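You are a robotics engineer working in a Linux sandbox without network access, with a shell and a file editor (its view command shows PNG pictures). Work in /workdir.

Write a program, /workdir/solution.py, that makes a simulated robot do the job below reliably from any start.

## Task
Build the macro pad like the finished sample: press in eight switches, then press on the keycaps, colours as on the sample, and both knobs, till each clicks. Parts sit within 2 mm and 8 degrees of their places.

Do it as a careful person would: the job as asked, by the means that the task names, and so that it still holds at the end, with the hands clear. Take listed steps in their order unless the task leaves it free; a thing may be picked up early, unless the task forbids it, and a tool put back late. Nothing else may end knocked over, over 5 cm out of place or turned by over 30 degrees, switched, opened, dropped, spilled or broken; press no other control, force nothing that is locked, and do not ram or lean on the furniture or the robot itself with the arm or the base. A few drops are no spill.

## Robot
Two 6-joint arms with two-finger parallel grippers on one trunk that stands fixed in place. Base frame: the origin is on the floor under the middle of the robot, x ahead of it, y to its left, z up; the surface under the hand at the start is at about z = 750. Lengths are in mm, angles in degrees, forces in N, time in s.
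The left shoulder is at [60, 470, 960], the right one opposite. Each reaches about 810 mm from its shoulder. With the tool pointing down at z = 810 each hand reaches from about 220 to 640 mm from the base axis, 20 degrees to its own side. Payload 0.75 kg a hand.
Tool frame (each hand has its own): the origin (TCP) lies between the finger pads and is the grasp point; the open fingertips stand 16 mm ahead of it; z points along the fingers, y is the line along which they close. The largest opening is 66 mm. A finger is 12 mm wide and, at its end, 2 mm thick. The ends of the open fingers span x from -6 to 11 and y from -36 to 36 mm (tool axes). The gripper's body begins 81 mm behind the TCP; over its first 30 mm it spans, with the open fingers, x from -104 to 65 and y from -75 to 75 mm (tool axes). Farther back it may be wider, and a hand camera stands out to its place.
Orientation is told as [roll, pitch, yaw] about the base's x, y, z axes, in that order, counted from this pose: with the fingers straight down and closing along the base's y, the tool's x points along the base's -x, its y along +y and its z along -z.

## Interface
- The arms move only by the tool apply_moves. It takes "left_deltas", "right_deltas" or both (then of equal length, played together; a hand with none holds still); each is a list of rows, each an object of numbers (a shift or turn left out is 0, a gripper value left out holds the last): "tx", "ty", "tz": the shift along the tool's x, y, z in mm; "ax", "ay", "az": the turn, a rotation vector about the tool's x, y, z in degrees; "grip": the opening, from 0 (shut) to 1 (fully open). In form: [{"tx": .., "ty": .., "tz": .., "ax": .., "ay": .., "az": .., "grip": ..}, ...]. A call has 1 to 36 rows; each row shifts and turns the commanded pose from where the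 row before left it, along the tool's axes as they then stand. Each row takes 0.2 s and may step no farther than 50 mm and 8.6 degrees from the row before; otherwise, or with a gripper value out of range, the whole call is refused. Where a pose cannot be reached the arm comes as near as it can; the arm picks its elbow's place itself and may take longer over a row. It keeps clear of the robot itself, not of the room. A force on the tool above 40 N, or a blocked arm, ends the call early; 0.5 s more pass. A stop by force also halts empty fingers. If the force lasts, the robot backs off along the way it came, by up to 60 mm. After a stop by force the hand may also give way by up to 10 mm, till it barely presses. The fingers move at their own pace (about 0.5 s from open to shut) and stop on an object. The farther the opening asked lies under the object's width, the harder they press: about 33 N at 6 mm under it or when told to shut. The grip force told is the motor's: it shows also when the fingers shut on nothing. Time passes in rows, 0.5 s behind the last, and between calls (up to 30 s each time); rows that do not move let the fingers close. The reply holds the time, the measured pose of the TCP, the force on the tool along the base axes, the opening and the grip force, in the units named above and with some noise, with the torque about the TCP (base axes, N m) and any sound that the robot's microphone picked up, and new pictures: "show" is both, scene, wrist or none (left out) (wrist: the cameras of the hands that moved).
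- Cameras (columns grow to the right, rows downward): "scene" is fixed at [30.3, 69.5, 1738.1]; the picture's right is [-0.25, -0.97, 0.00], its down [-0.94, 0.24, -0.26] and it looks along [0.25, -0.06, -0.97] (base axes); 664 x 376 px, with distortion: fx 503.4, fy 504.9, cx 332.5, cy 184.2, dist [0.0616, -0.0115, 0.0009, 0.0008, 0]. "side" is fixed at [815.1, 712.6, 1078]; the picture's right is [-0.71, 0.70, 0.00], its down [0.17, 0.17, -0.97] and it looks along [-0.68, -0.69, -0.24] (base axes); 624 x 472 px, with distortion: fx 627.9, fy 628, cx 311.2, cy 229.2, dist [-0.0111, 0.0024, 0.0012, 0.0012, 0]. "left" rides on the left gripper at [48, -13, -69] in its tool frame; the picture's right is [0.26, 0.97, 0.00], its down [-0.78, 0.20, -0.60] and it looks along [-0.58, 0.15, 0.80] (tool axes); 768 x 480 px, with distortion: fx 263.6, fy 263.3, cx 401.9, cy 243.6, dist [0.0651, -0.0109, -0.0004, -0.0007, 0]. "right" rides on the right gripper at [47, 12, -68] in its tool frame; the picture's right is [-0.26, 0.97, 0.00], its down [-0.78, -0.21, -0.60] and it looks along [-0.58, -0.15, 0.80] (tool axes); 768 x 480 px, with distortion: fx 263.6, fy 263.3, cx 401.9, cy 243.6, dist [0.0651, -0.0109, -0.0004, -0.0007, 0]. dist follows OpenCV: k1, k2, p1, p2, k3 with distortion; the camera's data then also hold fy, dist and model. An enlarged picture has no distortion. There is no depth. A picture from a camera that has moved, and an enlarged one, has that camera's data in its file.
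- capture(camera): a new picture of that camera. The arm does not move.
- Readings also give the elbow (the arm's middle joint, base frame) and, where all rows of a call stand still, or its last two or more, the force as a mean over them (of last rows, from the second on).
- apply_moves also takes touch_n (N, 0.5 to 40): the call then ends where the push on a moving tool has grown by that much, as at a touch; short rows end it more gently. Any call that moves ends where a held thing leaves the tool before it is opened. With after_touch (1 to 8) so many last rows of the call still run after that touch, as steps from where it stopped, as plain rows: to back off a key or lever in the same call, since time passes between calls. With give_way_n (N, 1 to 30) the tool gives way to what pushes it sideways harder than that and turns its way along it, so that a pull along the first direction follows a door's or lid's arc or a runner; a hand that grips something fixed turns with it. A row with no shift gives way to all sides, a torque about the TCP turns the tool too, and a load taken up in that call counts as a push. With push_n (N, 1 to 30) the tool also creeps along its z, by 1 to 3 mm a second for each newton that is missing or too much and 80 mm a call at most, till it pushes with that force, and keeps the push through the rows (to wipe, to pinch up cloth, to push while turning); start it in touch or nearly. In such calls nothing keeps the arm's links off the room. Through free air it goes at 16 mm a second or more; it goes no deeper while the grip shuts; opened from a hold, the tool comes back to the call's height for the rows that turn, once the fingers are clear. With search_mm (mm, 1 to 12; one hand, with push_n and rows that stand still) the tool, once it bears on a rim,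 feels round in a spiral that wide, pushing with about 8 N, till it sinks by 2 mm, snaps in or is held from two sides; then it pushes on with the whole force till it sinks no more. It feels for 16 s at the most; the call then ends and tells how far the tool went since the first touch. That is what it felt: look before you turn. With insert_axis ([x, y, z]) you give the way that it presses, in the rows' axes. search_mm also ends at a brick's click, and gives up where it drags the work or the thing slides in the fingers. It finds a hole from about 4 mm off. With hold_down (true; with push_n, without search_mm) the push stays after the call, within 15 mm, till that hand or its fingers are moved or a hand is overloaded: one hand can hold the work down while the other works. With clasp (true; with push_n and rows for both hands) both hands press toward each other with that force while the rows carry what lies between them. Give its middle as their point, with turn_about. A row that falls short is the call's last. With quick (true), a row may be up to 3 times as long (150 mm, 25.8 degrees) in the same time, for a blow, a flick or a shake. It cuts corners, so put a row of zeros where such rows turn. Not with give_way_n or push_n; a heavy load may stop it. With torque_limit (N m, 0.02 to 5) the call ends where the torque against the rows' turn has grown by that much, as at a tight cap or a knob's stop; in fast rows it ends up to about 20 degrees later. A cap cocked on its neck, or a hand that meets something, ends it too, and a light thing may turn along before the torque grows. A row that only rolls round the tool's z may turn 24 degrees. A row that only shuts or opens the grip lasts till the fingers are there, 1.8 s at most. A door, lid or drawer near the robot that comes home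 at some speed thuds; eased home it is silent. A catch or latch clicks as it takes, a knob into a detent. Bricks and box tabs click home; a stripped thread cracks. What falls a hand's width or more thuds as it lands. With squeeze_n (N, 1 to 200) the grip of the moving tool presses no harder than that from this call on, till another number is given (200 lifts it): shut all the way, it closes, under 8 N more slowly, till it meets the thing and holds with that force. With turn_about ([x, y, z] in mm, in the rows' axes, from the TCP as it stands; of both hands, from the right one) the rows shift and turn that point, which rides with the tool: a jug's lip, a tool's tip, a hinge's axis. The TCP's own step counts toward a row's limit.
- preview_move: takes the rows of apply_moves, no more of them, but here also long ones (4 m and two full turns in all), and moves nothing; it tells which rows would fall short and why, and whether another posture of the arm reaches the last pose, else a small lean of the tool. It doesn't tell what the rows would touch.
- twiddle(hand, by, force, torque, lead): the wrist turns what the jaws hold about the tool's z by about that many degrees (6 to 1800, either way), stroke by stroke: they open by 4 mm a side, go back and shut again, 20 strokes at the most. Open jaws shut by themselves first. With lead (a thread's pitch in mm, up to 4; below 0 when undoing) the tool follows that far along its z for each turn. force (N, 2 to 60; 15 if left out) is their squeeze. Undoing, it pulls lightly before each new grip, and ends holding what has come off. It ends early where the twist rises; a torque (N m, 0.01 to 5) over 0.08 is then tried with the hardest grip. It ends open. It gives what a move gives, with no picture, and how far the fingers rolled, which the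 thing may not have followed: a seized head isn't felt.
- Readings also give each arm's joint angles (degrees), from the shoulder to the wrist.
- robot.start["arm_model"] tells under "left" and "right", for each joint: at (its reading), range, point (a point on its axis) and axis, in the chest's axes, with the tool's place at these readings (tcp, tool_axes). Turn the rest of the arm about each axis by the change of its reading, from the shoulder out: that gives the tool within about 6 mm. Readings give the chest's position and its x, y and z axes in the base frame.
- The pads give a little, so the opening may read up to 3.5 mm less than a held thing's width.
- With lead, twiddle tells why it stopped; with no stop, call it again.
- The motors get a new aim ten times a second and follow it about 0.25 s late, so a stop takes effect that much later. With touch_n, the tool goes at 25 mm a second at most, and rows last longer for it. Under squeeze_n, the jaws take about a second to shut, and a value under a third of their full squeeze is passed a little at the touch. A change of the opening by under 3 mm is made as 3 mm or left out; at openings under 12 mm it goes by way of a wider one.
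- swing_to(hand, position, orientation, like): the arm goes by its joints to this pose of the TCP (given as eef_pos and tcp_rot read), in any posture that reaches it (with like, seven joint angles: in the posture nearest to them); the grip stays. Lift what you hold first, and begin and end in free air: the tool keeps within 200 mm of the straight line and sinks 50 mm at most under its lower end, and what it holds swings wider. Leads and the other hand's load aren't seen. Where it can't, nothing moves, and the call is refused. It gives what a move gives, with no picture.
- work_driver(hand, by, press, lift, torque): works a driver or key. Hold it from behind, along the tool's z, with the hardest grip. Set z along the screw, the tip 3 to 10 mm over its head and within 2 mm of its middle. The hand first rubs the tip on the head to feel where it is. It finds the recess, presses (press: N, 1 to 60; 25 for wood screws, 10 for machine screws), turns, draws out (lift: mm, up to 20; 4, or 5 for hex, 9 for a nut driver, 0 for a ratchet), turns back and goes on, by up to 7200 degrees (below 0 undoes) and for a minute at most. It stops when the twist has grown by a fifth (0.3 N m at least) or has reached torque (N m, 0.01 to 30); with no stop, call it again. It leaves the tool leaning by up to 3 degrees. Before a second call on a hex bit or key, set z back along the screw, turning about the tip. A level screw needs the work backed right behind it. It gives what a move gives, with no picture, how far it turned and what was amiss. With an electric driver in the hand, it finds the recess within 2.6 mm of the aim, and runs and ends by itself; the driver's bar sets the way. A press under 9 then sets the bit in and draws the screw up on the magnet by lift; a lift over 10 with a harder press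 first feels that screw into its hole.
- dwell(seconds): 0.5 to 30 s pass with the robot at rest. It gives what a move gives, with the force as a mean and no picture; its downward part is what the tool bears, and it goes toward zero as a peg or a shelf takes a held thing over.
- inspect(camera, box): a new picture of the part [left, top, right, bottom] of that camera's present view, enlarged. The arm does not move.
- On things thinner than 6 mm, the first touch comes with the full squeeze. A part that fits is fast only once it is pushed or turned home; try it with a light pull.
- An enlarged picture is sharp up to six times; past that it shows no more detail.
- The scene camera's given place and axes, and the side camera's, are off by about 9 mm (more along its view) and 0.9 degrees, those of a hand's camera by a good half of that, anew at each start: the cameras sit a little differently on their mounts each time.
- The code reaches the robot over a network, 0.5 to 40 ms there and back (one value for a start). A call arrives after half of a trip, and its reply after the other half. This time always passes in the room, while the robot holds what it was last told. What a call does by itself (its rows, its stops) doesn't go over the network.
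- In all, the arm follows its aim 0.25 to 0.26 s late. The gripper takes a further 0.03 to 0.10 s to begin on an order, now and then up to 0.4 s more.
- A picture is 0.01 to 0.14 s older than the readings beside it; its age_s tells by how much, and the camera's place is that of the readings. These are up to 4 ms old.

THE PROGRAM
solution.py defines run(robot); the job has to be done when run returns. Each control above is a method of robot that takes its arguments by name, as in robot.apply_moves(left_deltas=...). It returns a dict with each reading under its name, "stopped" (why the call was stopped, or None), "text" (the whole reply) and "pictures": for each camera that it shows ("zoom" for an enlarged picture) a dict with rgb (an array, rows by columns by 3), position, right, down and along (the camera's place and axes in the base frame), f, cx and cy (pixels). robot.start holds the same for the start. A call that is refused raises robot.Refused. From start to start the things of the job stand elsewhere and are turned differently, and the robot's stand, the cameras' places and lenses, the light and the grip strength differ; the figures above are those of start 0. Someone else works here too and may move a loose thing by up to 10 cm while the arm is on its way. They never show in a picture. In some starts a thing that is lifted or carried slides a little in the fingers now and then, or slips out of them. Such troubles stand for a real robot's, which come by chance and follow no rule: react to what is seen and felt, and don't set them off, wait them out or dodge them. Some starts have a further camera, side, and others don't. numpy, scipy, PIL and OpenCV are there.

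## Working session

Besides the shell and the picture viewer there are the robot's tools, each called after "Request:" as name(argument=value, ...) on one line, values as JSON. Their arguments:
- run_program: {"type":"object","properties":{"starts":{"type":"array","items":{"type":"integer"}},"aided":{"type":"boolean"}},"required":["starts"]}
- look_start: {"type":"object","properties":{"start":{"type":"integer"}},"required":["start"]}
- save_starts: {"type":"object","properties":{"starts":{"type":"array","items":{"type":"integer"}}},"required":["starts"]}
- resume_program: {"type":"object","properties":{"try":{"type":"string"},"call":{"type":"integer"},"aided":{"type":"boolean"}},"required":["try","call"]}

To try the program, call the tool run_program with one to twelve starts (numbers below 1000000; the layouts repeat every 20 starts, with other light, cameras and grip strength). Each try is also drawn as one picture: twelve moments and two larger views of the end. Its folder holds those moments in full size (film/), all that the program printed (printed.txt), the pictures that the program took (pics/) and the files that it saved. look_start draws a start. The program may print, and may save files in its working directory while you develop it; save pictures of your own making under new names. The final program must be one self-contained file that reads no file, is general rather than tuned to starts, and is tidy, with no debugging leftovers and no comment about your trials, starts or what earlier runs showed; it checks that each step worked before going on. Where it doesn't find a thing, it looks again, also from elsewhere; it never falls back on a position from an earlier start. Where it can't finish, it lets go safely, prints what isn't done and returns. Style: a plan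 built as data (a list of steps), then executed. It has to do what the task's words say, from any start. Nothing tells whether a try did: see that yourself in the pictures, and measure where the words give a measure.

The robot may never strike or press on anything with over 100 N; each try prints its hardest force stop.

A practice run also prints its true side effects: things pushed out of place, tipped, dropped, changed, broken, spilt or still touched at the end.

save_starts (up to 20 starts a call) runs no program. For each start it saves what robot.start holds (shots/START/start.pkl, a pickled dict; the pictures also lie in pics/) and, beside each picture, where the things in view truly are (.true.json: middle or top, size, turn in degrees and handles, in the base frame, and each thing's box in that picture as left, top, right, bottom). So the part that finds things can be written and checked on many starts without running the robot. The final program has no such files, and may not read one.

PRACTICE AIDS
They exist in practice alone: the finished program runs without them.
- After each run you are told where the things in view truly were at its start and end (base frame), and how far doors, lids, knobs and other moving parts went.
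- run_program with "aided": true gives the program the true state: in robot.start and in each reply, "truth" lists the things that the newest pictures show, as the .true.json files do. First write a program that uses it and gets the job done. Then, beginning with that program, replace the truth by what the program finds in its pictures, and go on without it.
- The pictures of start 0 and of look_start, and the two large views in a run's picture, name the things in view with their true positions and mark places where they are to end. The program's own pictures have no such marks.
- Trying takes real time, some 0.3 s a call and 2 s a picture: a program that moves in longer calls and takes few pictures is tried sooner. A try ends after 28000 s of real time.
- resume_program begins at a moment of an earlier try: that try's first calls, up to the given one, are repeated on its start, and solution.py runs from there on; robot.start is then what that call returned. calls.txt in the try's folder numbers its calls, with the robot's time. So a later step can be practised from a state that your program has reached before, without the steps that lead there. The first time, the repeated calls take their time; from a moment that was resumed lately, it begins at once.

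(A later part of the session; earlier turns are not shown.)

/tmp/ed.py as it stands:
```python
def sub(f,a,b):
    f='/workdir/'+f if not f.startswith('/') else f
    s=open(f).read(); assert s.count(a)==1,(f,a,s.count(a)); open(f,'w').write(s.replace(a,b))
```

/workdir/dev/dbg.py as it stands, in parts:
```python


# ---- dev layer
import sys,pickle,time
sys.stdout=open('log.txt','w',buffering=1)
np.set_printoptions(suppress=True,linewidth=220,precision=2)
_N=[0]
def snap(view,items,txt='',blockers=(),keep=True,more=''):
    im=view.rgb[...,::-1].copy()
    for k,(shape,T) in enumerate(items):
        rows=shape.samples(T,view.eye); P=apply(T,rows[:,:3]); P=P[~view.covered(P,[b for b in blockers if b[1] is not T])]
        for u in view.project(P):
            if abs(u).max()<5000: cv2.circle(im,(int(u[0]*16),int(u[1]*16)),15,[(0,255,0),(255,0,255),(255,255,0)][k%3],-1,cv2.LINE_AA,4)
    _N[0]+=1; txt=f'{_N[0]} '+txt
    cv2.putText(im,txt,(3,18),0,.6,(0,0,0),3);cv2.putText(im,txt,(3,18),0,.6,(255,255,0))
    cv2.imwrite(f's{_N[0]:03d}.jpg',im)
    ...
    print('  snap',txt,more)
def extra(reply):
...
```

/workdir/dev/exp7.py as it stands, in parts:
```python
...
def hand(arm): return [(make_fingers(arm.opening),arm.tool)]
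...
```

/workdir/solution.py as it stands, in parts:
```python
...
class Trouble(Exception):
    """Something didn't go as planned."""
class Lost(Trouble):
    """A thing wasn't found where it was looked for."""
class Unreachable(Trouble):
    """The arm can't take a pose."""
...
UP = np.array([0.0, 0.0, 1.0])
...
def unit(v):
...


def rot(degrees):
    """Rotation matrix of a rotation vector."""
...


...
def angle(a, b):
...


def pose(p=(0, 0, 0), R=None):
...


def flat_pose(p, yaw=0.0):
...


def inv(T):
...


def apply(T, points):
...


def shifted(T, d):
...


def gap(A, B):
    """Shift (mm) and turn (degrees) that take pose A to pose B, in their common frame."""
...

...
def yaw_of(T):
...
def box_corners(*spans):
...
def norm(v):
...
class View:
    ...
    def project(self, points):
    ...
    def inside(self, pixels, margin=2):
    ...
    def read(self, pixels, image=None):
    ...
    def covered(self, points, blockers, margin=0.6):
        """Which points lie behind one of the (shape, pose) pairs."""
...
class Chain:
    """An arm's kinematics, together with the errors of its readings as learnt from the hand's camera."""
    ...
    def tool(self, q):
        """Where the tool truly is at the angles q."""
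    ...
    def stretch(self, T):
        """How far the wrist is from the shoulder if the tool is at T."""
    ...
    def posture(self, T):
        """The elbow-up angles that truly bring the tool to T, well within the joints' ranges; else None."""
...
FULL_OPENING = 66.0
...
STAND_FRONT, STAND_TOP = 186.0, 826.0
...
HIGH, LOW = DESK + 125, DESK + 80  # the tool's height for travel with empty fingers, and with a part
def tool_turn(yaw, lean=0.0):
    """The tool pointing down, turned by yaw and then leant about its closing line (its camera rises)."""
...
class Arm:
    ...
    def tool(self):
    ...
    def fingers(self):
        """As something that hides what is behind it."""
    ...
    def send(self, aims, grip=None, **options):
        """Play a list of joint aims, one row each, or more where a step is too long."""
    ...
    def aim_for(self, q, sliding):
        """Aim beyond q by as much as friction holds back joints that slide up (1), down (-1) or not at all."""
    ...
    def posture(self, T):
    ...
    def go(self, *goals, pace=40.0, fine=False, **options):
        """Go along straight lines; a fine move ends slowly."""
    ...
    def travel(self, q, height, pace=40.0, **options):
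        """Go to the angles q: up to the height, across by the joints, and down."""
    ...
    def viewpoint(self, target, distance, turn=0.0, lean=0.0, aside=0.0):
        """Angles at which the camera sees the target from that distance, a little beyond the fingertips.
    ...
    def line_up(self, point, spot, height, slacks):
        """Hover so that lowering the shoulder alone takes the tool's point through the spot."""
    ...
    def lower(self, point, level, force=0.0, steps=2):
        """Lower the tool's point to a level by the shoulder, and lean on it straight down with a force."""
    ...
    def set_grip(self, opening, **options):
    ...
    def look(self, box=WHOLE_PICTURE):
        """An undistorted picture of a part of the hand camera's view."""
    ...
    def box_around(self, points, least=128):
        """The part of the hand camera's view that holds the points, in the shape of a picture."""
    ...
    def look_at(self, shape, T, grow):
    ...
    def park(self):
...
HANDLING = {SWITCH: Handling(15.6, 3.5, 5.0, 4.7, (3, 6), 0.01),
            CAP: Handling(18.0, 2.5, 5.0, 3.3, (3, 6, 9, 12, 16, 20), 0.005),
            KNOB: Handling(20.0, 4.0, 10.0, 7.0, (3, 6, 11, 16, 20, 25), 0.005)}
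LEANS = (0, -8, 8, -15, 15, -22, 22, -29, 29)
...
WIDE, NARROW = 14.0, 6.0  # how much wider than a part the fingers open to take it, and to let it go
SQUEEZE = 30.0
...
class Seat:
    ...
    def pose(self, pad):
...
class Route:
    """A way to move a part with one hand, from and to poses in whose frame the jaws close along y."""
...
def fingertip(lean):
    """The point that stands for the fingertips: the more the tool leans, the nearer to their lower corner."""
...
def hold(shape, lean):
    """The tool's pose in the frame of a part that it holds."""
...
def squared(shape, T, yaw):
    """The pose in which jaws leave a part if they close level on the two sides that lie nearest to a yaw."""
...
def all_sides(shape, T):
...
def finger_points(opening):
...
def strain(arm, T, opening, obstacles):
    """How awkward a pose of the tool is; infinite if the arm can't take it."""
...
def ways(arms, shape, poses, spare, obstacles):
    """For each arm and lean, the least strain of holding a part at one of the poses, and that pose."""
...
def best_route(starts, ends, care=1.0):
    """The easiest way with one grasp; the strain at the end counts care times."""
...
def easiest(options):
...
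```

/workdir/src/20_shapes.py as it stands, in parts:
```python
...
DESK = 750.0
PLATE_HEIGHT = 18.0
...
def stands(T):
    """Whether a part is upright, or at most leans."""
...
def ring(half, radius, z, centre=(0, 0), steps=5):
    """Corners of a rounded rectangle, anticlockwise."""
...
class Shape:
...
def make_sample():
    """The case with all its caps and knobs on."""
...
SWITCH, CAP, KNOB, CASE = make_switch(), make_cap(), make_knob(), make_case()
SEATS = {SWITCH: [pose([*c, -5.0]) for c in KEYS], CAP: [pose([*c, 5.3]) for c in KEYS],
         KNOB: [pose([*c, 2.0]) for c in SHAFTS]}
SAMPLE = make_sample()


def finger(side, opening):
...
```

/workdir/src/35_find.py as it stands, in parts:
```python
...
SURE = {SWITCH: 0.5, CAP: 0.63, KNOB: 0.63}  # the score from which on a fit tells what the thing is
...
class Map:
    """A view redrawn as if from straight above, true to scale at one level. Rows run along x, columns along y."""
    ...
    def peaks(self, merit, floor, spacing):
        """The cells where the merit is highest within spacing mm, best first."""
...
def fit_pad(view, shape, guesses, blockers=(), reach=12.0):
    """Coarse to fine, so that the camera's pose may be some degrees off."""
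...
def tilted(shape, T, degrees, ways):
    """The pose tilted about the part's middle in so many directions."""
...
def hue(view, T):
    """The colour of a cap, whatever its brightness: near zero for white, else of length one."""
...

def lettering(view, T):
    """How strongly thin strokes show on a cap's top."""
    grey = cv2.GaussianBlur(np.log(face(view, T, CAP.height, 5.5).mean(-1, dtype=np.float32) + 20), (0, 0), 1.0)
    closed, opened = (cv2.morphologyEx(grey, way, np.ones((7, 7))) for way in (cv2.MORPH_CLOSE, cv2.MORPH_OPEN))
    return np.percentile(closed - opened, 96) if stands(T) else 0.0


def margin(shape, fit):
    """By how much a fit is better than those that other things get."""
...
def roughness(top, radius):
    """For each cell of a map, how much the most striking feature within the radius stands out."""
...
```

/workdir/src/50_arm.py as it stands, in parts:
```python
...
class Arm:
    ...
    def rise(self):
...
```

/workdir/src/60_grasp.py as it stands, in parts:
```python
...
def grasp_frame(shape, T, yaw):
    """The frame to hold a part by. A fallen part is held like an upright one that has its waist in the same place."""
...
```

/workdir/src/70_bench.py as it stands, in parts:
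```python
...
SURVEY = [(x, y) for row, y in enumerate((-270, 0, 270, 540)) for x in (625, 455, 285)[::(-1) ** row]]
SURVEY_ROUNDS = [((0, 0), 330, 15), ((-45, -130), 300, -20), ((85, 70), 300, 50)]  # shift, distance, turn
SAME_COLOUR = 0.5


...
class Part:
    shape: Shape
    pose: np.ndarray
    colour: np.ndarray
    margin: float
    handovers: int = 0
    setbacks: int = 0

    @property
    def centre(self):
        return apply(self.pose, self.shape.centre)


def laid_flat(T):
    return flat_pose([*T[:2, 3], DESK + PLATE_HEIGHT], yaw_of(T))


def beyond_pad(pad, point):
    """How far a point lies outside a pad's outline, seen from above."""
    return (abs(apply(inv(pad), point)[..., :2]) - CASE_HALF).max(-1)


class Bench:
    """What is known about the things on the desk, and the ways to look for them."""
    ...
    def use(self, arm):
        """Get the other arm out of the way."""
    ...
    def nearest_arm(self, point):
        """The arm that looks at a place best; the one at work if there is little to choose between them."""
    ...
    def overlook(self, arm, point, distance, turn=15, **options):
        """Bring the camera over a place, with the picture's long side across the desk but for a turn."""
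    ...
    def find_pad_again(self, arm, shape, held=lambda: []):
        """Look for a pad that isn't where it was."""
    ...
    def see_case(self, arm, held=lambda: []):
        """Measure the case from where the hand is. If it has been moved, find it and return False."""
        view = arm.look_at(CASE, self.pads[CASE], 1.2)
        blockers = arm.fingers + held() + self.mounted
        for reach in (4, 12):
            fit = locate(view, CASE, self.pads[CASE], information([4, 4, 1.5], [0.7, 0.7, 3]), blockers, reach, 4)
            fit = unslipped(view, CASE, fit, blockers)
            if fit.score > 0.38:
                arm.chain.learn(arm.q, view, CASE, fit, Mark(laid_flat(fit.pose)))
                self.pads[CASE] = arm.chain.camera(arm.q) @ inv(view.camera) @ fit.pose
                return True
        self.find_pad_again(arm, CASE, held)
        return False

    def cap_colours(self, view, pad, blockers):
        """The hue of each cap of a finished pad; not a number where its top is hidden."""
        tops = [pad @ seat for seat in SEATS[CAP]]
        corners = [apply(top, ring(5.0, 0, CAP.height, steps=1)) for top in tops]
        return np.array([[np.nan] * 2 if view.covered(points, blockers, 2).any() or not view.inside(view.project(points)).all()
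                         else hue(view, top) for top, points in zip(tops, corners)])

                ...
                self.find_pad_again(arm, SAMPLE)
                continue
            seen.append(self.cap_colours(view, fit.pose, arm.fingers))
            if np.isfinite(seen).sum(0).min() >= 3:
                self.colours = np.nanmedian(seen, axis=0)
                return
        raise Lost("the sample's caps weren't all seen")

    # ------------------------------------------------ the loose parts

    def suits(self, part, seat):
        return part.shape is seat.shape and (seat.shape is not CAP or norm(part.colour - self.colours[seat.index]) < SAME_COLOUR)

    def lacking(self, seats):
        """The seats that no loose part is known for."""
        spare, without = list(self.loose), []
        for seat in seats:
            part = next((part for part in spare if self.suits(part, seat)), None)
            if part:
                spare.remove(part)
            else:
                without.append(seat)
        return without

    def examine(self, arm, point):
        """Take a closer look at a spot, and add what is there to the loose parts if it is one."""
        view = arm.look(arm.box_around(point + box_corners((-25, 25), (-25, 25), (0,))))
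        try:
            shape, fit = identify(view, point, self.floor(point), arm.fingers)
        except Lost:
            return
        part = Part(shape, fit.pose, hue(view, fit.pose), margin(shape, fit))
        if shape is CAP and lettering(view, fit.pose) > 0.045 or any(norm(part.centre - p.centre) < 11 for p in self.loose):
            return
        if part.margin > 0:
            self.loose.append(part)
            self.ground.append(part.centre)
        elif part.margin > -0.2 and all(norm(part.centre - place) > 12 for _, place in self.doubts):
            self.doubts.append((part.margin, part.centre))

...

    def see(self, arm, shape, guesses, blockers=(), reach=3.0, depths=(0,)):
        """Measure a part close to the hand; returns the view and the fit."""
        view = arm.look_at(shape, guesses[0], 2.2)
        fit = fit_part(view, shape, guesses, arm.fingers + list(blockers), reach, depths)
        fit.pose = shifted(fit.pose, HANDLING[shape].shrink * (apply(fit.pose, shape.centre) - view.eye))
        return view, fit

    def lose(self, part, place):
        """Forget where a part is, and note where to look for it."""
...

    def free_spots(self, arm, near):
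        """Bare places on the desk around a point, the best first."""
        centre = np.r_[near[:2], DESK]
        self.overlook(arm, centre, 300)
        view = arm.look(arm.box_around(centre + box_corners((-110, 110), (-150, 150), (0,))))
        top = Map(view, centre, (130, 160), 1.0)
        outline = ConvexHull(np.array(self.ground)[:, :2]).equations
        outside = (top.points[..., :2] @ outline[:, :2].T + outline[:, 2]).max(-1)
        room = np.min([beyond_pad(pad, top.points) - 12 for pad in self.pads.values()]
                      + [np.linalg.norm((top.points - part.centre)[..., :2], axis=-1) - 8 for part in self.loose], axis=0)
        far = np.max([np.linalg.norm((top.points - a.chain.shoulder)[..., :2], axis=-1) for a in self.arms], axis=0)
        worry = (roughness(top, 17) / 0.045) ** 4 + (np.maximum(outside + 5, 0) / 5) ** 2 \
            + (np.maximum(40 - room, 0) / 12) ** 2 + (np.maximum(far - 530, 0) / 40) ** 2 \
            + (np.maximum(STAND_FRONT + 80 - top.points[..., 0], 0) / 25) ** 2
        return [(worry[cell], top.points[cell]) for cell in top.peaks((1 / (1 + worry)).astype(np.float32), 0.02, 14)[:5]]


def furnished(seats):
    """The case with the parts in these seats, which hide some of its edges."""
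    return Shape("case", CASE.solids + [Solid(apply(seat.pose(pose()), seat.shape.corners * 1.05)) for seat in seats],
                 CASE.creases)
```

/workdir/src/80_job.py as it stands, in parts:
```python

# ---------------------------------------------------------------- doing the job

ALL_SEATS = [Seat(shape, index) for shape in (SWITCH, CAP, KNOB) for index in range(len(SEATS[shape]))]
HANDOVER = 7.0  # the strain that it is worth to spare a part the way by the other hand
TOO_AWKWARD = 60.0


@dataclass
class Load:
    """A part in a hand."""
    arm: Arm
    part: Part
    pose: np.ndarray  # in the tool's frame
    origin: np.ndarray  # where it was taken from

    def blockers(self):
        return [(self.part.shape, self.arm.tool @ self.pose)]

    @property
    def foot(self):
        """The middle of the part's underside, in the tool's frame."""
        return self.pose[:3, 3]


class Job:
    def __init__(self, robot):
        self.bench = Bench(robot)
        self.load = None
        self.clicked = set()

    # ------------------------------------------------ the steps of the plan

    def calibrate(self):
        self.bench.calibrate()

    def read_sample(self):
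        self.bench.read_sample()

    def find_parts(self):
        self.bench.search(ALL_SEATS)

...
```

```bash
cd /workdir/dev; cat > /tmp/e4.py <<'EOF'
from ed import sub
sub('src/70_bench.py','''SAME_COLOUR = 0.5
''','''LEAD_VIEWS = [(0, 200, 15), (0, 300, -25), (60, 300, 50), (-60, 300, 15)]  # shift along x, distance, turn
SAME_COLOUR = 0.5
ALL_SEATS = [Seat(shape, index) for shape in (SWITCH, CAP, KNOB) for index in range(len(SEATS[shape]))]
''')
sub('src/70_bench.py','''    @property
    def mounted(self):
        return [(seat.shape, seat.pose(self.pads[CASE])) for seat in self.filled]

    def obstacles(self, but=None):
        return [*self.pads.items(), *self.mounted] + [(p.shape, p.pose) for p in self.loose if p is not but]
''','''    @property
    def clicks(self):
        return sum(arm.clicks for arm in self.arms)

    @property
    def vacant(self):
        return [seat for seat in ALL_SEATS if seat not in self.filled]

    def mounted(self, but=None):
        return [(seat.shape, seat.pose(self.pads[CASE])) for seat in self.filled if seat != but]

    def obstacles(self, but=None):
        pads = [(PLATE, self.pads[CASE]), (SAMPLE, self.pads[SAMPLE])]
        return pads + self.mounted() + [(part.shape, part.pose) for part in self.loose if part is not but]
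''')
sub('src/70_bench.py','held() + self.mounted\n','held() + self.mounted()\n')
s=open('/workdir/src/70_bench.py').read()
a=s.index('    def cap_colours'); b=s.index('    # ------------------------------------------------ the loose parts')
s=s[:a]+'''    def read_colours(self, pad):
        """The hues of the caps on the sample, or on the finished case."""
        arm, seen = self.nearest_arm(self.pads[pad][:3, 3]), []
        for turn, lean in ((40, 0), (0, 10), (-40, -8), (70, 8), (-70, 0), (20, -16), (0, 0)):
            arm.travel(arm.viewpoint(self.pads[pad][:3, 3], 200, turn * arm.outward, lean), HIGH, grip=FULL_OPENING)
            view = arm.look_at(SAMPLE, self.pads[pad], 1.25)
            fit = fit_pad(view, SAMPLE, [self.pads[pad]], arm.fingers)
            if fit.score < 0.42:
                self.find_pad_again(arm, pad)
                continue
            seen.append([hue_if_seen(view, fit.pose @ seat, arm.fingers) for seat in SEATS[CAP]])
            if np.isfinite(seen).sum(0).min() >= 3:
                return np.nanmedian(seen, axis=0)
        raise Lost(f"the caps on the {pad.name} weren't all seen")

'''+s[b:]
a=s.index('    def suits'); b=s.index('    def lacking')
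s=s[:a]+'''    def suits(self, part, seat):
        if part.shape is not seat.shape:
            return False
        return seat.shape is not CAP or norm(part.colour - self.colours[seat.index]) < SAME_COLOUR

'''+s[b:]
a=s.index('    def examine'); b=s.index('    def see(self')
s=s[:a]+'''    def fixtures(self):
        """The shape and the middle of each part that is in place on either pad."""
        fixed = self.mounted() + [(seat.shape, seat.pose(self.pads[SAMPLE])) for seat in ALL_SEATS]
        return [(shape, apply(T, shape.centre)) for shape, T in fixed]

    def is_known(self, part):
        return (any(norm(part.centre - other.centre) < 11 for other in self.loose)
                or any(norm(part.centre - at) < (11 if shape is part.shape else 5) for shape, at in self.fixtures()))

    def examine(self, arm, point, astray):
        """Take a closer look at a spot, and add what is there to the loose parts if it is one."""
        view = arm.look(arm.box_around(point + box_corners((-25, 25), (-25, 25), (0,))))
        floor = self.floor(point)
        try:
            shape, fit = max((identify(view, point, level, arm.fingers, astray)
                              for level in [floor] + [floor + 10] * (floor > DESK)), key=lambda item: margin(*item))
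        except Lost:
            return
        part = Part(shape, fit.pose, hue(view, fit.pose), margin(shape, fit))
        if self.is_known(part) or shape is CAP and lettering(view, fit.pose) > 0.045:
            return
        if part.margin > 0:
            self.loose.append(part)
            self.ground.append(part.centre)
        elif part.margin > -0.2 and floor == DESK and all(norm(part.centre - at) > 12 for _, at in self.doubts):
            self.doubts.append((part.margin, part.centre))

    def spots_on_pads(self, view, centre, half):
        """Spots on the pads where no cap or knob is known to be."""
        tops = np.array([at[:2] for shape, at in self.fixtures() if shape is not SWITCH])
        return [point for point, _ in spots(view, centre, half, DESK + PLATE_HEIGHT + 9)
                if self.floor(point) > DESK and np.linalg.norm(tops - point[:2], axis=1).min() > 8]

    def scan(self, centre, distance, turn, thorough):
        """Look at the desk around a place and examine what is new; if thorough, also for fallen parts and on the pads."""
        centre = np.r_[centre[:2], DESK + 10]
        arm = self.nearest_arm(centre)
        try:
            self.overlook(arm, centre, distance, turn, grip=FULL_OPENING)
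        except Unreachable:
            return
        half = np.array([0.38, 0.56]) * distance
        view = arm.look(arm.box_around(centre + 0.85 * box_corners(*zip(-half, half), (0,))))
        points = [point for point, merit in spots(view, centre, half) if merit > (0.09 if thorough else 0.12)
                  and all(beyond_pad(pad, point) > 3 for pad in self.pads.values())]
        for group in (points, self.spots_on_pads(view, centre, half) if thorough else []):
            for point in [p for p in group if all(norm((p - part.centre)[:2]) > 13 for part in self.loose)][:10]:
                astray = {seat.shape for seat in self.lacking(self.vacant)}
                if astray:
                    self.examine(arm, point, astray if thorough else ())

    def places_to_search(self):
        for count, (shift, distance, turn) in enumerate(SURVEY_ROUNDS):
            yield from ((np.add(place, shift), distance, turn, count > 0) for place in SURVEY)
            doubts, self.doubts = sorted(self.doubts, key=lambda doubt: -doubt[0]), []
            yield from ((place, 180, -turn, True) for _, place in doubts[:6])

    def search(self, seats):
        """Look where parts have got lost, then all over the desk until there is a part for each of the seats."""
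        while self.leads:
            lead = self.leads.pop()
            for shift, distance, turn in LEAD_VIEWS:
                if self.lacking(self.vacant):
                    self.scan(lead + [shift, 0, 0], distance, turn, True)
        for place in self.places_to_search():
            if not self.lacking(seats):
                break
            self.scan(*place)

'''+s[b:]
a=s.index('    def free_spots'); b=s.index('def furnished')
s=s[:a]+'''    def free_spots(self, arm, near, users):
        """Bare places on the desk around a point that suit the arms that are to use them, the best first."""
        centre = np.r_[near[:2], DESK]
        self.overlook(arm, centre, 300)
        view = arm.look(arm.box_around(centre + box_corners((-110, 110), (-150, 150), (0,))))
        top = Map(view, centre, (130, 160), 1.0)

        def away(point):
            return np.linalg.norm((top.points - point)[..., :2], axis=-1)

        outline = ConvexHull(np.array(self.ground)[:, :2]).equations
        outside = (top.points[..., :2] @ outline[:, :2].T + outline[:, 2]).max(-1)
        room = np.min([beyond_pad(pad, top.points) - 12 for pad in self.pads.values()]
                      + [away(part.centre) - 8 for part in self.loose], axis=0)
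        far = np.max([away(user.chain.shoulder) for user in users], axis=0)
        worries = [(roughness(top, 17) / 0.045) ** 2, (outside + 5) / 5, (40 - room) / 12, (far - 530) / 40,
                   (STAND_FRONT + 80 - top.points[..., 0]) / 25]
        worry = (np.maximum(worries, 0) ** 2).sum(0)
        cells = top.peaks((1 / (1 + worry)).astype(np.float32), 0.02, 14)
        return [(worry[cell], top.points[cell]) for cell in cells[:5]]


'''+s[b:]
open('/workdir/src/70_bench.py','w').write(s)
sub('src/35_find.py','''def lettering(''','''def hue_if_seen(view, T, blockers):
    """A cap's hue; not a number if its top is hidden."""
    corners = apply(T, ring(5.0, 0, CAP.height, steps=1))
    hidden = view.covered(corners, blockers, 2).any() or not view.inside(view.project(corners)).all()
    return np.full(2, np.nan) if hidden else hue(view, T)


def lettering(''')
sub('src/20_shapes.py','''SAMPLE = make_sample()
''','''SAMPLE = make_sample()
PLATE = Shape("plate", CASE.solids[:1], CASE.creases)
''')
open('/workdir/src/80_job.py','w').write('''

# ---------------------------------------------------------------- doing the job

HANDOVER = 7.0  # the strain that it is worth to spare a part the way by the other hand
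TOO_AWKWARD = 60.0
MIDDLE = np.array([330.0, 0.0, DESK])  # where both hands reach
NUDGES = [(0, 0), (0, 0), (0.9, 0), (-0.9, 0), (0, 0.8), (0, -0.8)]  # of the aim, for each try at a seat
PRESSES = (3, 6, 9, 12, 16, 20, 25, 30)


@dataclass
class Load:
    """A part in a hand."""
    arm: Arm
    part: Part
    pose: np.ndarray  # in the tool's frame
    origin: np.ndarray  # the tool's pose when it took the part

    def blockers(self):
        return [(self.part.shape, self.arm.tool @ self.pose)]

    @property
    def foot(self):
        """The middle of the part's underside, in the tool's frame."""
        return self.pose[:3, 3]

    @property
    def held(self):
        width = HANDLING[self.part.shape].width
        return width - 5 < self.arm.opening < width + 2


class Job:
    def __init__(self, robot):
        self.bench = Bench(robot)
        self.load = None
        self.heard = 0  # the clicks that came before the last part was brought to its seat
        self.troubles = 0
        self.silent = []  # the seats whose parts sit flush without having clicked

    # ------------------------------------------------ the steps of the plan

    def calibrate(self):
        self.bench.calibrate()

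    def read_sample(self):
        self.bench.colours = self.bench.read_colours(SAMPLE)

    def find_parts(self):
        self.bench.search(ALL_SEATS)

    def mount(self, seat):
        """Bring a part to the seat and press it till it clicks."""
        if seat not in self.bench.filled:
            self.pick(*self.fetch(seat))
            self.insert(seat)
        if not self.clicked:
            self.press(seat)

    def compare(self):
        """See that the pad looks like the sample."""
        unlike = np.linalg.norm(self.bench.read_colours(CASE) - self.bench.colours, axis=1) > SAME_COLOUR
        if unlike.any():
            raise Trouble(f"caps {(np.flatnonzero(unlike) + 1).tolist()} don't look like the sample's")

    def withdraw(self):
        for arm in self.bench.arms:
            arm.park()

    def recover(self):
        """After trouble: lift the hands clear, and put back what is held."""
        self.troubles += 1
        for arm in self.bench.arms:
            arm.rise()
        load = self.load
        if load and load.held:
            self.set_down(load.origin)
        elif load:
            here, back = load.arm.tool[:3, 3], gap(load.arm.tool, load.origin)[:3]
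            self.bench.lose(load.part, here + min(0.5 * norm(back), 60) * unit(back))
            self.load = None

    # ------------------------------------------------ getting a part into the hand

    def fetch(self, seat):
        """Choose a part and a route to the seat. If need be, the part is set upright or handed over first."""
        bench, shape = self.bench, seat.shape
        for _ in range(8):
            bench.search([seat])
            parts = [part for part in bench.loose if bench.suits(part, seat)]
            if not parts:
                raise Lost(f"no part was found for {seat}")
            parts = [part for part in parts if bench.floor(part.centre) > DESK and part.setbacks < 2] or parts
            if not any(stands(part.pose) for part in parts):
                self.tip_over(min(parts, key=lambda part: part.setbacks))
                continue
            around = [(SAMPLE, bench.pads[SAMPLE]), *bench.mounted()]
            ends = ways(bench.arms, shape, seat.turns(bench.pads[CASE]), NARROW, around)
            offers = []
            for part in filter(lambda part: stands(part.pose), parts):
                starts = ways(bench.arms, shape, all_sides(shape, part.pose), WIDE, bench.obstacles(part))
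                direct = best_route(starts, ends, 2)
                detour = easiest(starts) + 2 * easiest(ends) + HANDOVER * 3 ** part.handovers
                offers.append((min(direct.strain, detour) + 5 * part.setbacks, part, direct, detour, starts))
            total, part, direct, detour, starts = min(offers, key=lambda offer: offer[0])
            if not np.isfinite(total):
                raise Unreachable(f"no hand can bring a part to {seat}")
            if direct.strain <= detour:
                return part, direct
            self.hand_over(part, starts, ends)
        raise Trouble(f"no part could be made ready for {seat}")

    def hand_over(self, part, starts, ends):
        """Stand a part where it can be taken with the grasp that its seat calls for."""
        bench, shape = self.bench, part.shape
        arm = bench.use(min(starts, key=lambda key: starts[key][0])[0])
        offers = []
        for worry, spot in bench.free_spots(arm, MIDDLE, bench.arms):
            for yaw in [0] if shape is KNOB else [0, 30, 60]:
                there = ways(bench.arms, shape, all_sides(shape, flat_pose(spot, yaw)), WIDE, bench.obstacles(part))
                route = best_route(starts, there)
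                offers.append((worry + route.strain + best_route(there, ends, 2).strain, route))
        total, route = min(offers, key=lambda offer: offer[0], default=(np.inf, None))
        part.handovers += 1
        if not np.isfinite(total):
            raise Unreachable(f"there is no place to hand a {shape.name} over")
        self.pick(part, route)
        self.set_down(route.end @ inv(squared(shape, route.end @ hold(shape, route.lean) @ self.load.pose,
                                              yaw_of(route.end))) @ route.end @ hold(shape, route.lean))

    def tip_over(self, part):
        """Take a fallen part with the hand leaning one way and let it go leaning the other, to turn it a quarter."""
        bench, shape = self.bench, part.shape
        opening, obstacles, offers = HANDLING[shape].width + WIDE, bench.obstacles(part), []
        for arm, start, (lean, then) in itertools.product(bench.arms, all_sides(shape, part.pose), TIPPING_LEANS):
            after = hold(shape, then) @ inv(start @ hold(shape, lean)) @ part.pose
            if lean == then or after[2, 2] > part.pose[2, 2] + 0.3:
                effort = strain(arm, start @ hold(shape, lean), opening, obstacles) + 40 * (lean == then)
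                offers.append((effort, Route(effort, arm, lean, start, None), then))
        offers = sorted((offer for offer in offers if np.isfinite(offer[0])), key=lambda offer: offer[0])
        if not offers:
            raise Unreachable(f"no hand can take the fallen {shape.name}")
        _, route, then = offers[min(part.setbacks, len(offers) - 1)]
        near = np.clip(part.centre, MIDDLE - [0, 150, 0], MIDDLE + [60, 350, 0])
        ends = [(worry, flat_pose(spot + 3 * UP, yaw) @ hold(shape, then))
                for worry, spot in bench.free_spots(bench.use(route.arm), near, [route.arm]) for yaw in range(0, 360, 30)]
        total, end = min(((worry + strain(route.arm, T, opening, obstacles), T) for worry, T in ends),
                         key=lambda offer: offer[0], default=(np.inf, None))
        if not np.isfinite(total):
            part.setbacks += 1
            raise Unreachable(f"there is no place to tip a {shape.name} over")
        self.pick(part, route)
        self.set_down(end)

    def confirm(self, arm, part):
        """See from close by that the part is still there, and that it is what it seemed."""
        shape, before = part.shape, part.pose
        guesses = [before, *tilted(shape, before, 18, 6)]
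        if shape is KNOB:
            guesses.append(before @ pose(2 * shape.centre, rot([180, 0, 0])))
        view, fit = self.bench.see(arm, shape, guesses, reach=7, depths=(-3, 0, 3) if shape is KNOB else (0,))
        other_cap = shape is CAP and (lettering(view, fit.pose) > 0.06 or norm(hue(view, fit.pose) - part.colour) > 0.7)
        if margin(shape, fit) < -0.08 or other_cap:
            self.bench.lose(part, part.centre)
            raise Lost(f"the {shape.name} isn't where it was seen")
        part.pose = fit.pose
        if angle(before[:3, 2], fit.pose[:3, 2]) > 40:
            raise Trouble(f"the {shape.name} lies another way than it seemed")

    def grasp_pose(self, part, route):
        """The tool's pose for taking a part, with the fingertips clear of what it stands on."""
        T = grasp_frame(part.shape, part.pose, yaw_of(route.start)) @ hold(part.shape, route.lean)
        lowest = apply(T, finger_points(HANDLING[part.shape].width + WIDE))[:, 2].min()
        return shifted(T, max(0.0, self.bench.floor(part.centre) + 1.5 - lowest) * UP)

    def pick(self, part, route):
        arm, shape = self.bench.use(route.arm), part.shape
        part.setbacks += 1
        arm.travel(arm.posture(shifted(self.grasp_pose(part, route), 30 * UP)), HIGH, grip=HANDLING[shape].width + WIDE)
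        self.confirm(arm, part)
        arm.go(shifted(self.grasp_pose(part, route), 12 * UP), fine=True)
        for attempt in range(5):
            _, fit = self.bench.see(arm, shape, [part.pose])
            if margin(shape, fit) < -0.2:
                raise Lost(f"the {shape.name} isn't seen between the fingers")
            part.pose = fit.pose
            grasp = self.grasp_pose(part, route)
            miss = gap(arm.tool, grasp)
            if attempt == 4 or norm(miss[:2]) < 2.0 and abs(miss[2]) < 0.9 + 0.2 * attempt:
                break
            arm.go(*[shifted(grasp, 8 * UP)] * (attempt > 0), grasp, fine=True)
        arm.set_grip(0, squeeze_n=SQUEEZE)
        held = inv(arm.tool) @ (squared(shape, part.pose, yaw_of(route.start)) if stands(part.pose) else part.pose)
        load = Load(arm, part, shifted(held, [0, -apply(held, shape.centre)[1], 0]), arm.tool)
        if not load.held:
            arm.set_grip(HANDLING[shape].width + WIDE)
            raise Trouble(f"the fingers didn't close on the {shape.name}'s sides")
        self.load = load
        self.bench.loose.remove(part)

    def see_load(self):
        """Measure how the part sits in the fingers."""
        load, shape = self.load, self.load.part.shape
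        middle = load.arm.tool @ load.pose @ pose(shape.centre)
        for turns, reach in (((0,), 2.0), ((0, -15, 15, -30, 30), 6.0)):
            guesses = [middle @ pose(0, rot([0, turn, 0])) @ pose(-shape.centre) for turn in turns]
            _, fit = self.bench.see(load.arm, shape, guesses, reach=reach, depths=(0,) if reach < 3 else (-3, 0, 3))
            if fit.score > SURE[shape] - 0.08:
                break
        if fit.score < SURE[shape] - 0.2 or not load.held:
            raise Lost(f"the {shape.name} isn't seen in the fingers")
        load.pose = inv(load.arm.tool) @ fit.pose

    def let_go(self):
        """Take the weight off the part, open the fingers a little, and rise."""
        arm = self.load.arm
        arm.send([arm.aim_for(arm.q, 0)])
        opening, self.load = arm.opening, None
        arm.set_grip(opening + NARROW)
        arm.go(shifted(arm.tool, 10 * UP), shifted(arm.tool, 30 * UP), pace=15)

    def set_down(self, T):
        """Lower the tool through the pose T until its part touches down, and let the part go."""
        load, arm, part = self.load, self.load.arm, self.load.part
        points = np.vstack([apply(load.pose, part.shape.corners), finger_points(arm.opening)])
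        lowest = points[apply(T, points)[:, 2].argmin()]
        floor = self.bench.floor(apply(T, lowest))
        T = shifted(T, (floor - apply(T, lowest)[2]) * UP)
        arm.travel(arm.posture(shifted(T, 25 * UP)), LOW)
        arm.go(shifted(T, 8 * UP), fine=True)
        arm.lower(lowest, floor - 1, 2, 4)
        part.pose = arm.tool @ load.pose
        if angle(part.pose[:3, 2], UP) < 10:
            self.bench.loose.append(part)
        else:
            self.bench.lose(part, part.centre)
        self.let_go()

    # ------------------------------------------------ getting it home

    @property
    def clicked(self):
        return self.bench.clicks > self.heard

    def seat_goal(self, seat):
        """The turn of the seat that suits the way the part is held."""
        load = self.load
        now = load.arm.tool @ load.pose
        options = [(strain(load.arm, P @ inv(load.pose), load.arm.opening, []) + angle(P[:3, 0], now[:3, 0]) / 40, P)
                   for P in seat.turns(self.bench.pads[CASE])]
        effort, goal = min(options, key=lambda way: way[0])
        if effort > TOO_AWKWARD:
            raise Unreachable(f"{seat} can't be reached with the part held like this")
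        return goal

    def insert(self, seat):
        """Lower the held part into its seat, and let it go only once it has gone in."""
        load, arm, rim = self.load, self.load.arm, HANDLING[seat.shape].rim
        hovering, self.heard = False, self.bench.clicks
        for nudge in NUDGES:
            if not hovering:
                arm.travel(arm.posture(shifted(self.seat_goal(seat), (rim + 30) * UP) @ inv(load.pose)), LOW)
            self.see_load()
            hovering = self.bench.see_case(arm, load.blockers)
            if hovering:
                goal = self.seat_goal(seat) @ pose([*nudge, 0])
                self.descend(arm, goal @ inv(load.pose), load.foot, rim - 0.5, 0.55)
                if self.push_in(goal):
                    self.bench.filled[seat] = load.part
                    self.let_go()
                    return
                arm.go(shifted(arm.tool, 12 * UP), pace=15)
        raise Trouble(f"the part doesn't go into {seat}")

    @staticmethod
    def descend(arm, T, point, height, slack):
        """Hover just over the tool's pose T, so that on lowering its point passes that high over where it is at T."""
        spot = apply(T, point) + height * UP
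        drop = arm.drop(point)
        arm.go(shifted(T, height * UP - 3 * drop), fine=True)
        arm.line_up(point, spot, 3, slack * np.array([1, 1, 1.1, 1.25, 1.5, 1.75, 2]))

    def push_in(self, goal):
        """Lower the held part toward its place and lean on it; returns whether it has found its way in."""
        load, arm, handling = self.load, self.load.arm, HANDLING[self.load.part.shape]

        def height():
            return apply(arm.tool, load.foot)[2] - goal[2, 3]

        with contextlib.suppress(Trouble):
            arm.lower(load.foot, goal[2, 3] + handling.rim - 2.5, 0, 3)
            arm.lower(load.foot, goal[2, 3] + height() - 1.5, 3)
            if load.part.shape is KNOB and height() < handling.entered:
                arm.go(shifted(goal, UP) @ inv(load.pose), pace=3)
            for force in handling.pushes:
                if self.clicked or force > 9 and height() > handling.entered:
                    break
                arm.lower(load.foot, np.inf, force)
        if not (self.clicked or load.held):
            raise Lost(f"the {load.part.shape.name} has left the fingers")
        return self.clicked or height() < handling.entered

    def pressing_way(self, seat, turn):
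        """The arm, the tool's turn and its tip for pressing a part; as the hand is now, but for a turn, if that does."""
        bench = self.bench
        top = apply(seat.pose(bench.pads[CASE]), seat.shape.height * UP)
        around, offers = [(SAMPLE, bench.pads[SAMPLE]), *bench.mounted(seat)], []
        for arm, lean, yaw in itertools.product(bench.arms, LEANS, range(-180, 180, 30)):
            R, tip = tool_turn(yaw_of(arm.tool) + 180 + turn + yaw, lean), fingertip(lean)
            effort = strain(arm, pose(top - R @ tip, R), 0, around) + abs(lean) / 20
            offers.append((effort + abs(yaw) / 60 + 3 * arm.parked, arm, R, tip))
        return min(offers, key=lambda offer: offer[0])[1:]

    def press(self, seat):
        """Press a part that rests in its seat home with the shut fingertips."""
        bench, shape = self.bench, seat.shape
        for turn, highest in ((0, 3.8), (0, 3.0), (90, 2.2), (-90, 2.2)):
            arm, R, tip = self.pressing_way(seat, turn)
            above = pose(apply(seat.pose(bench.pads[CASE]), (shape.height + 22) * UP) - R @ tip, R)
            offset = gap(bench.use(arm).tool, above)
            if norm(offset[:3]) > 15 or norm(offset[3:]) > 10:
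                arm.travel(arm.posture(above), LOW, grip=HANDLING[shape].width + NARROW)
            if not bench.see_case(arm):
                raise Lost("the case has been moved")
            self.check_seated(arm, seat, highest)
            top = apply(seat.pose(bench.pads[CASE]), shape.height * UP)
            arm.go(pose(top + 16 * UP - R @ tip, R), grip=0, squeeze_n=10)
            self.descend(arm, pose(top - R @ tip, R), tip, 3.5, 1.0)
            with contextlib.suppress(Trouble):
                arm.lower(tip, top[2] + 1, 0, 3)
                for force in itertools.takewhile(lambda _: not self.clicked, PRESSES):
                    arm.lower(tip, np.inf, force)
            arm.go(shifted(arm.tool, 30 * UP), pace=15)
            if self.clicked:
                return
            arm.set_grip(HANDLING[shape].width + NARROW)
        self.silent.append(seat)

    def check_seated(self, arm, seat, highest):
        """A part that doesn't rest squarely in its seat counts as a loose one again."""
        bench, shape = self.bench, seat.shape
        rest = seat.pose(bench.pads[CASE])
        beside = [(other, T) for other, T in bench.mounted() if norm(gap(T, rest)[:2]) > 1]
        _, fit = bench.see(arm, shape, [rest, shifted(rest, 2.5 * UP)], beside, 4)
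        off = apply(inv(rest), fit.pose[:3, 3])
        if fit.score < SURE[shape] - 0.1 or norm(off[:2]) > 2 or off[2] > highest:
            bench.lose(bench.filled.pop(seat), rest[:3, 3])
            raise Trouble(f"the part doesn't sit in {seat}")


@dataclass
class Step:
    title: str
    action: object  # a method of Job
    arguments: tuple = ()
    tries: int = 3


PLAN = [Step("calibrate the hands", Job.calibrate),
        Step("read the sample's colours", Job.read_sample),
        Step("find the parts", Job.find_parts),
        *[Step(f"press home {seat}", Job.mount, (seat,), 10) for seat in ALL_SEATS],
        Step("compare the pad with the sample", Job.compare)]
ENDING = [Step("put down what is held", Job.recover), Step("take the hands away", Job.withdraw)]


def carry_out(job, step):
    """Try a step until it works; returns whether it did."""
    for attempt in range(step.tries):
        try:
            if attempt:
                job.recover()
            step.action(job, *step.arguments)
            return True
        except (Trouble, np.linalg.LinAlgError) as trouble:
            print(f"{step.title}: {trouble}")
    return False


def run(robot):
    job = Job(robot)
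    left = list(itertools.dropwhile(lambda step: carry_out(job, step), PLAN))
    left += [step for step in ENDING if not carry_out(job, step)]
    undone = [f"hear {seat} click" for seat in job.silent] + [step.title for step in left]
    print("Not done: " + "; ".join(undone) if undone else "The macro pad is built.")
''')
sub('src/80_job.py','''        self.set_down(route.end @ inv(squared(shape, route.end @ hold(shape, route.lean) @ self.load.pose,
                                              yaw_of(route.end))) @ route.end @ hold(shape, route.lean))''','''        self.set_down(route.end @ hold(shape, route.lean))''')
sub('src/80_job.py','''        self.troubles = 0
''','')
sub('src/80_job.py','''        self.troubles += 1
''','')
EOF
python3 /tmp/e4.py && cat > trace.py <<'EOF'

# ---- dev tracing
import functools,traceback
_J=[None]; _T=[0.0]; _F={}
CAP_T=1500
class Capped(Exception): pass
def now(): return _T[0]
def fmt(T): return f'{T[:3,3].round(1)} yaw {yaw_of(T):.0f} tilt {angle(T[:3,2],UP):.0f}'
def wrap_(cls,name,before=None,after=None):
    old=cls.__dict__[name]; static=isinstance(old,staticmethod); fn=old.__func__ if static else old
    @functools.wraps(fn)
    def new(*a,**k):
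        if before: before(*a,**k)
        r=fn(*a,**k)
        if after: after(r,*a,**k)
        return r
    setattr(cls,name,staticmethod(new) if static else new)
wrap_(Job,'__init__',after=lambda r,s,robot:_J.__setitem__(0,s))
_calls=[0]
def _call(reply,s,control,**k):
    _calls[0]+=1
    if 't' in reply: _T[0]=reply['t']
    if s.side+'_ft_force' in reply: _F[s.side]=np.array(reply[s.side+'_ft_force'])
    e=[l for l in reply['text'].split('\n') if l.startswith('heard')]
    if e or reply['stopped']: print('   !!',now(),e,reply['stopped'],s.tool[:3,3].round())
    if now()>CAP_T: raise Capped()
wrap_(Arm,'call',after=_call)
wrap_(Arm,'resync',before=lambda s:print('   resync',s.side,now(),sys._getframe(3).f_code.co_name))
def _cal(r,s,arm): print('calibrated',arm.side,'t',now(),'n',len(arm.chain.sightings),'misfit',round(arm.chain.misfit,1),arm.chain.errors[:12])
wrap_(Bench,'calibrate_arm',after=_cal)
wrap_(Bench,'calibrate',after=lambda r,s:print('pads',{k.name:fmt(v) for k,v in s.pads.items()},'frame',gap(pose(),s.arms[0].chain.frame)))
wrap_(Bench,'read_colours',after=lambda r,s,pad:print('colours',r.round(2).tolist()))
def _srch(r,s,seats):
    if len(seats)>1:
        print('search done t',now(),'lacking',[str(x) for x in s.lacking(seats)])
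        for p in s.loose: print('   ',p.shape.name,fmt(p.pose),'m %.2f'%p.margin,p.colour if p.shape is CAP else '')
wrap_(Bench,'search',after=_srch)
wrap_(Bench,'scan',before=lambda s,c,d,t,th:print('scan',np.round(c),d,t,th,'t',now(),'loose',len(s.loose)))
_ident=identify
def identify(view,point,floor,blockers,astray=(),*a,**k):
    sh,f=_ident(view,point,floor,blockers,astray,*a,**k)
    if astray or _J[0].bench.filled: snap(view,[(sh,f.pose)],f'id {sh.name} {f.score:.2f} v{f.visible:.2f} {f.pose[:3,3].round()} t{angle(f.pose[:3,2],UP):.0f}',blockers,more=f'at {np.round(point)} fl {floor}')
    return sh,f
_spots=spots
def spots(view,centre,half,*a):
    r=_spots(view,centre,half,*a)
    if a: snap(view,[(KNOB,flat_pose(p-KNOB.centre)) for p,m in r[:14]],'spots',more=str(np.round(centre)))
    return r
def _see(r,s,arm,shape,guesses,blockers=(),*a,**k):
    v,f=r; who=sys._getframe(2).f_code.co_name
    snap(v,[(shape,f.pose)],f'{who} {shape.name} {f.score:.2f} v{f.visible:.2f}',arm.fingers+list(blockers),keep=margin(shape,f)<0 or not stands(f.pose),more=f'{fmt(f.pose)} moved {gap(guesses[0],f.pose).round(1)} t {now()}')
wrap_(Bench,'see',after=_see)
_learn=Chain.learn
def learn(s,q,view,shape,fit,mark):
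    b=_J[0].bench
    _learn(s,q,view,shape,fit,mark)
    if b.colours is not None and len(b.colours): snap(view,[(shape,fit.pose)],f'{shape.name} {fit.score:.2f} v{fit.visible:.2f}',b.mounted(),keep=fit.score<.45,more=f'{fmt(fit.pose)} moved {gap(b.pads[CASE],fit.pose).round(2)} sd {np.sqrt(np.diag(fit.spread)).round(2)}')
    else: snap(view,[(shape,fit.pose)],f'cal {shape.name} {fit.score:.2f} v{fit.visible:.2f}',keep=False,more=f'{fmt(fit.pose)} misfit {s.misfit:.1f}')
Chain.learn=learn
wrap_(Bench,'find_pad_again',before=lambda s,arm,shape,*a:(snap(arm.look(),[(shape,s.pads[shape])],'LOST PAD')),after=lambda r,s,arm,shape,*a:print('FOUND PAD',fmt(s.pads[shape])))
wrap_(Job,'pick',before=lambda s,p,r:print(f'PICK {p.shape.name} {fmt(p.pose)} by {r.arm.side} lean {r.lean} yaw {yaw_of(r.start):.0f} strain {r.strain:.1f} t {now()} call {_calls[0]}'),after=lambda _,s,p,r:print('   held',s.load.arm.opening,(s.load.pose[:3,3]-inv(hold(p.shape,r.lean))[:3,3]).round(1),'t',now()))
wrap_(Job,'set_down',before=lambda s,T:print('PUT',T[:3,3].round(),'lean %.0f'%angle(T[:3,2],-UP),'part',fmt(T@s.load.pose),'t',now()))
_tr=[0]
def _rec(s):
    if sys._getframe(3).f_code.co_name=='<listcomp>' and not s.load: return
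    _tr[0]+=1; print('RECOVER t',now(),'call',_calls[0],[(a.tool[:3,3].round(),a.opening) for a in s.bench.arms])
    if _tr[0]>12: raise Capped()
wrap_(Job,'recover',before=_rec)
_seat=[None]
wrap_(Job,'insert',before=lambda s,seat:(_seat.__setitem__(0,seat),print('INSERT',seat,'t',now())))
wrap_(Job,'press',before=lambda s,seat:(_seat.__setitem__(0,seat),print('PRESS',seat,'t',now())))
def _low(r,s,point,level,force=0,steps=2):
    who=sys._getframe(2).f_code.co_name; p=apply(s.tool,point)
    if who!='set_down': p=apply(inv(_seat[0].pose(_J[0].bench.pads[CASE])),p)
    print(f'     F{force} at {p[0]:.2f} {p[1]:.2f} {p[2]:.2f} f {_F[s.side]} op {s.opening}')
wrap_(Arm,'lower',after=_low)
_t=[0]
def _lu(r,s,point,spot,height,slacks):
    p=apply(s.tool,point); print(f'     lined miss {(p+(p[2]-spot[2])*s.drop(point)-spot)[:2].round(2)} h {p[2]-spot[2]:.1f} tries {(now()-_t[0])/1.7:.1f} stretch {s.chain.stretch(s.tool):.0f} tilt {angle(s.tool[:3,2],-UP):.0f}')
wrap_(Arm,'line_up',before=lambda s,*a:_t.__setitem__(0,now()),after=_lu)
wrap_(Bench,'free_spots',after=lambda r,s,*a:print('spots',[(round(float(w),1),p[:2].round().tolist()) for w,p in r]))
_run=run
def run(robot):
    try: _run(robot)
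    except Capped: print('CAPPED')
    except Exception: print(traceback.format_exc()); raise
    print('END t',now(),'calls',_calls[0],'clicks',_J[0].bench.clicks)
EOF
cd ..; python3 dev/build.py dev/dbg.py dev/trace.py && python3 -m pyflakes solution.py 2>&1 | head; grep -n "self.reply\|\.reply\b\|self.force" src/*.py; awk 'length>120{print FILENAME": "FNR}' src/*.py; cd /tmp && python3 -c "
import sys; sys.path.insert(0,'/workdir'); import solution"
```

```text
python3.13: No module named pyflakes
src/70_bench.py: 244
src/80_job.py: 144
src/80_job.py: 302
```

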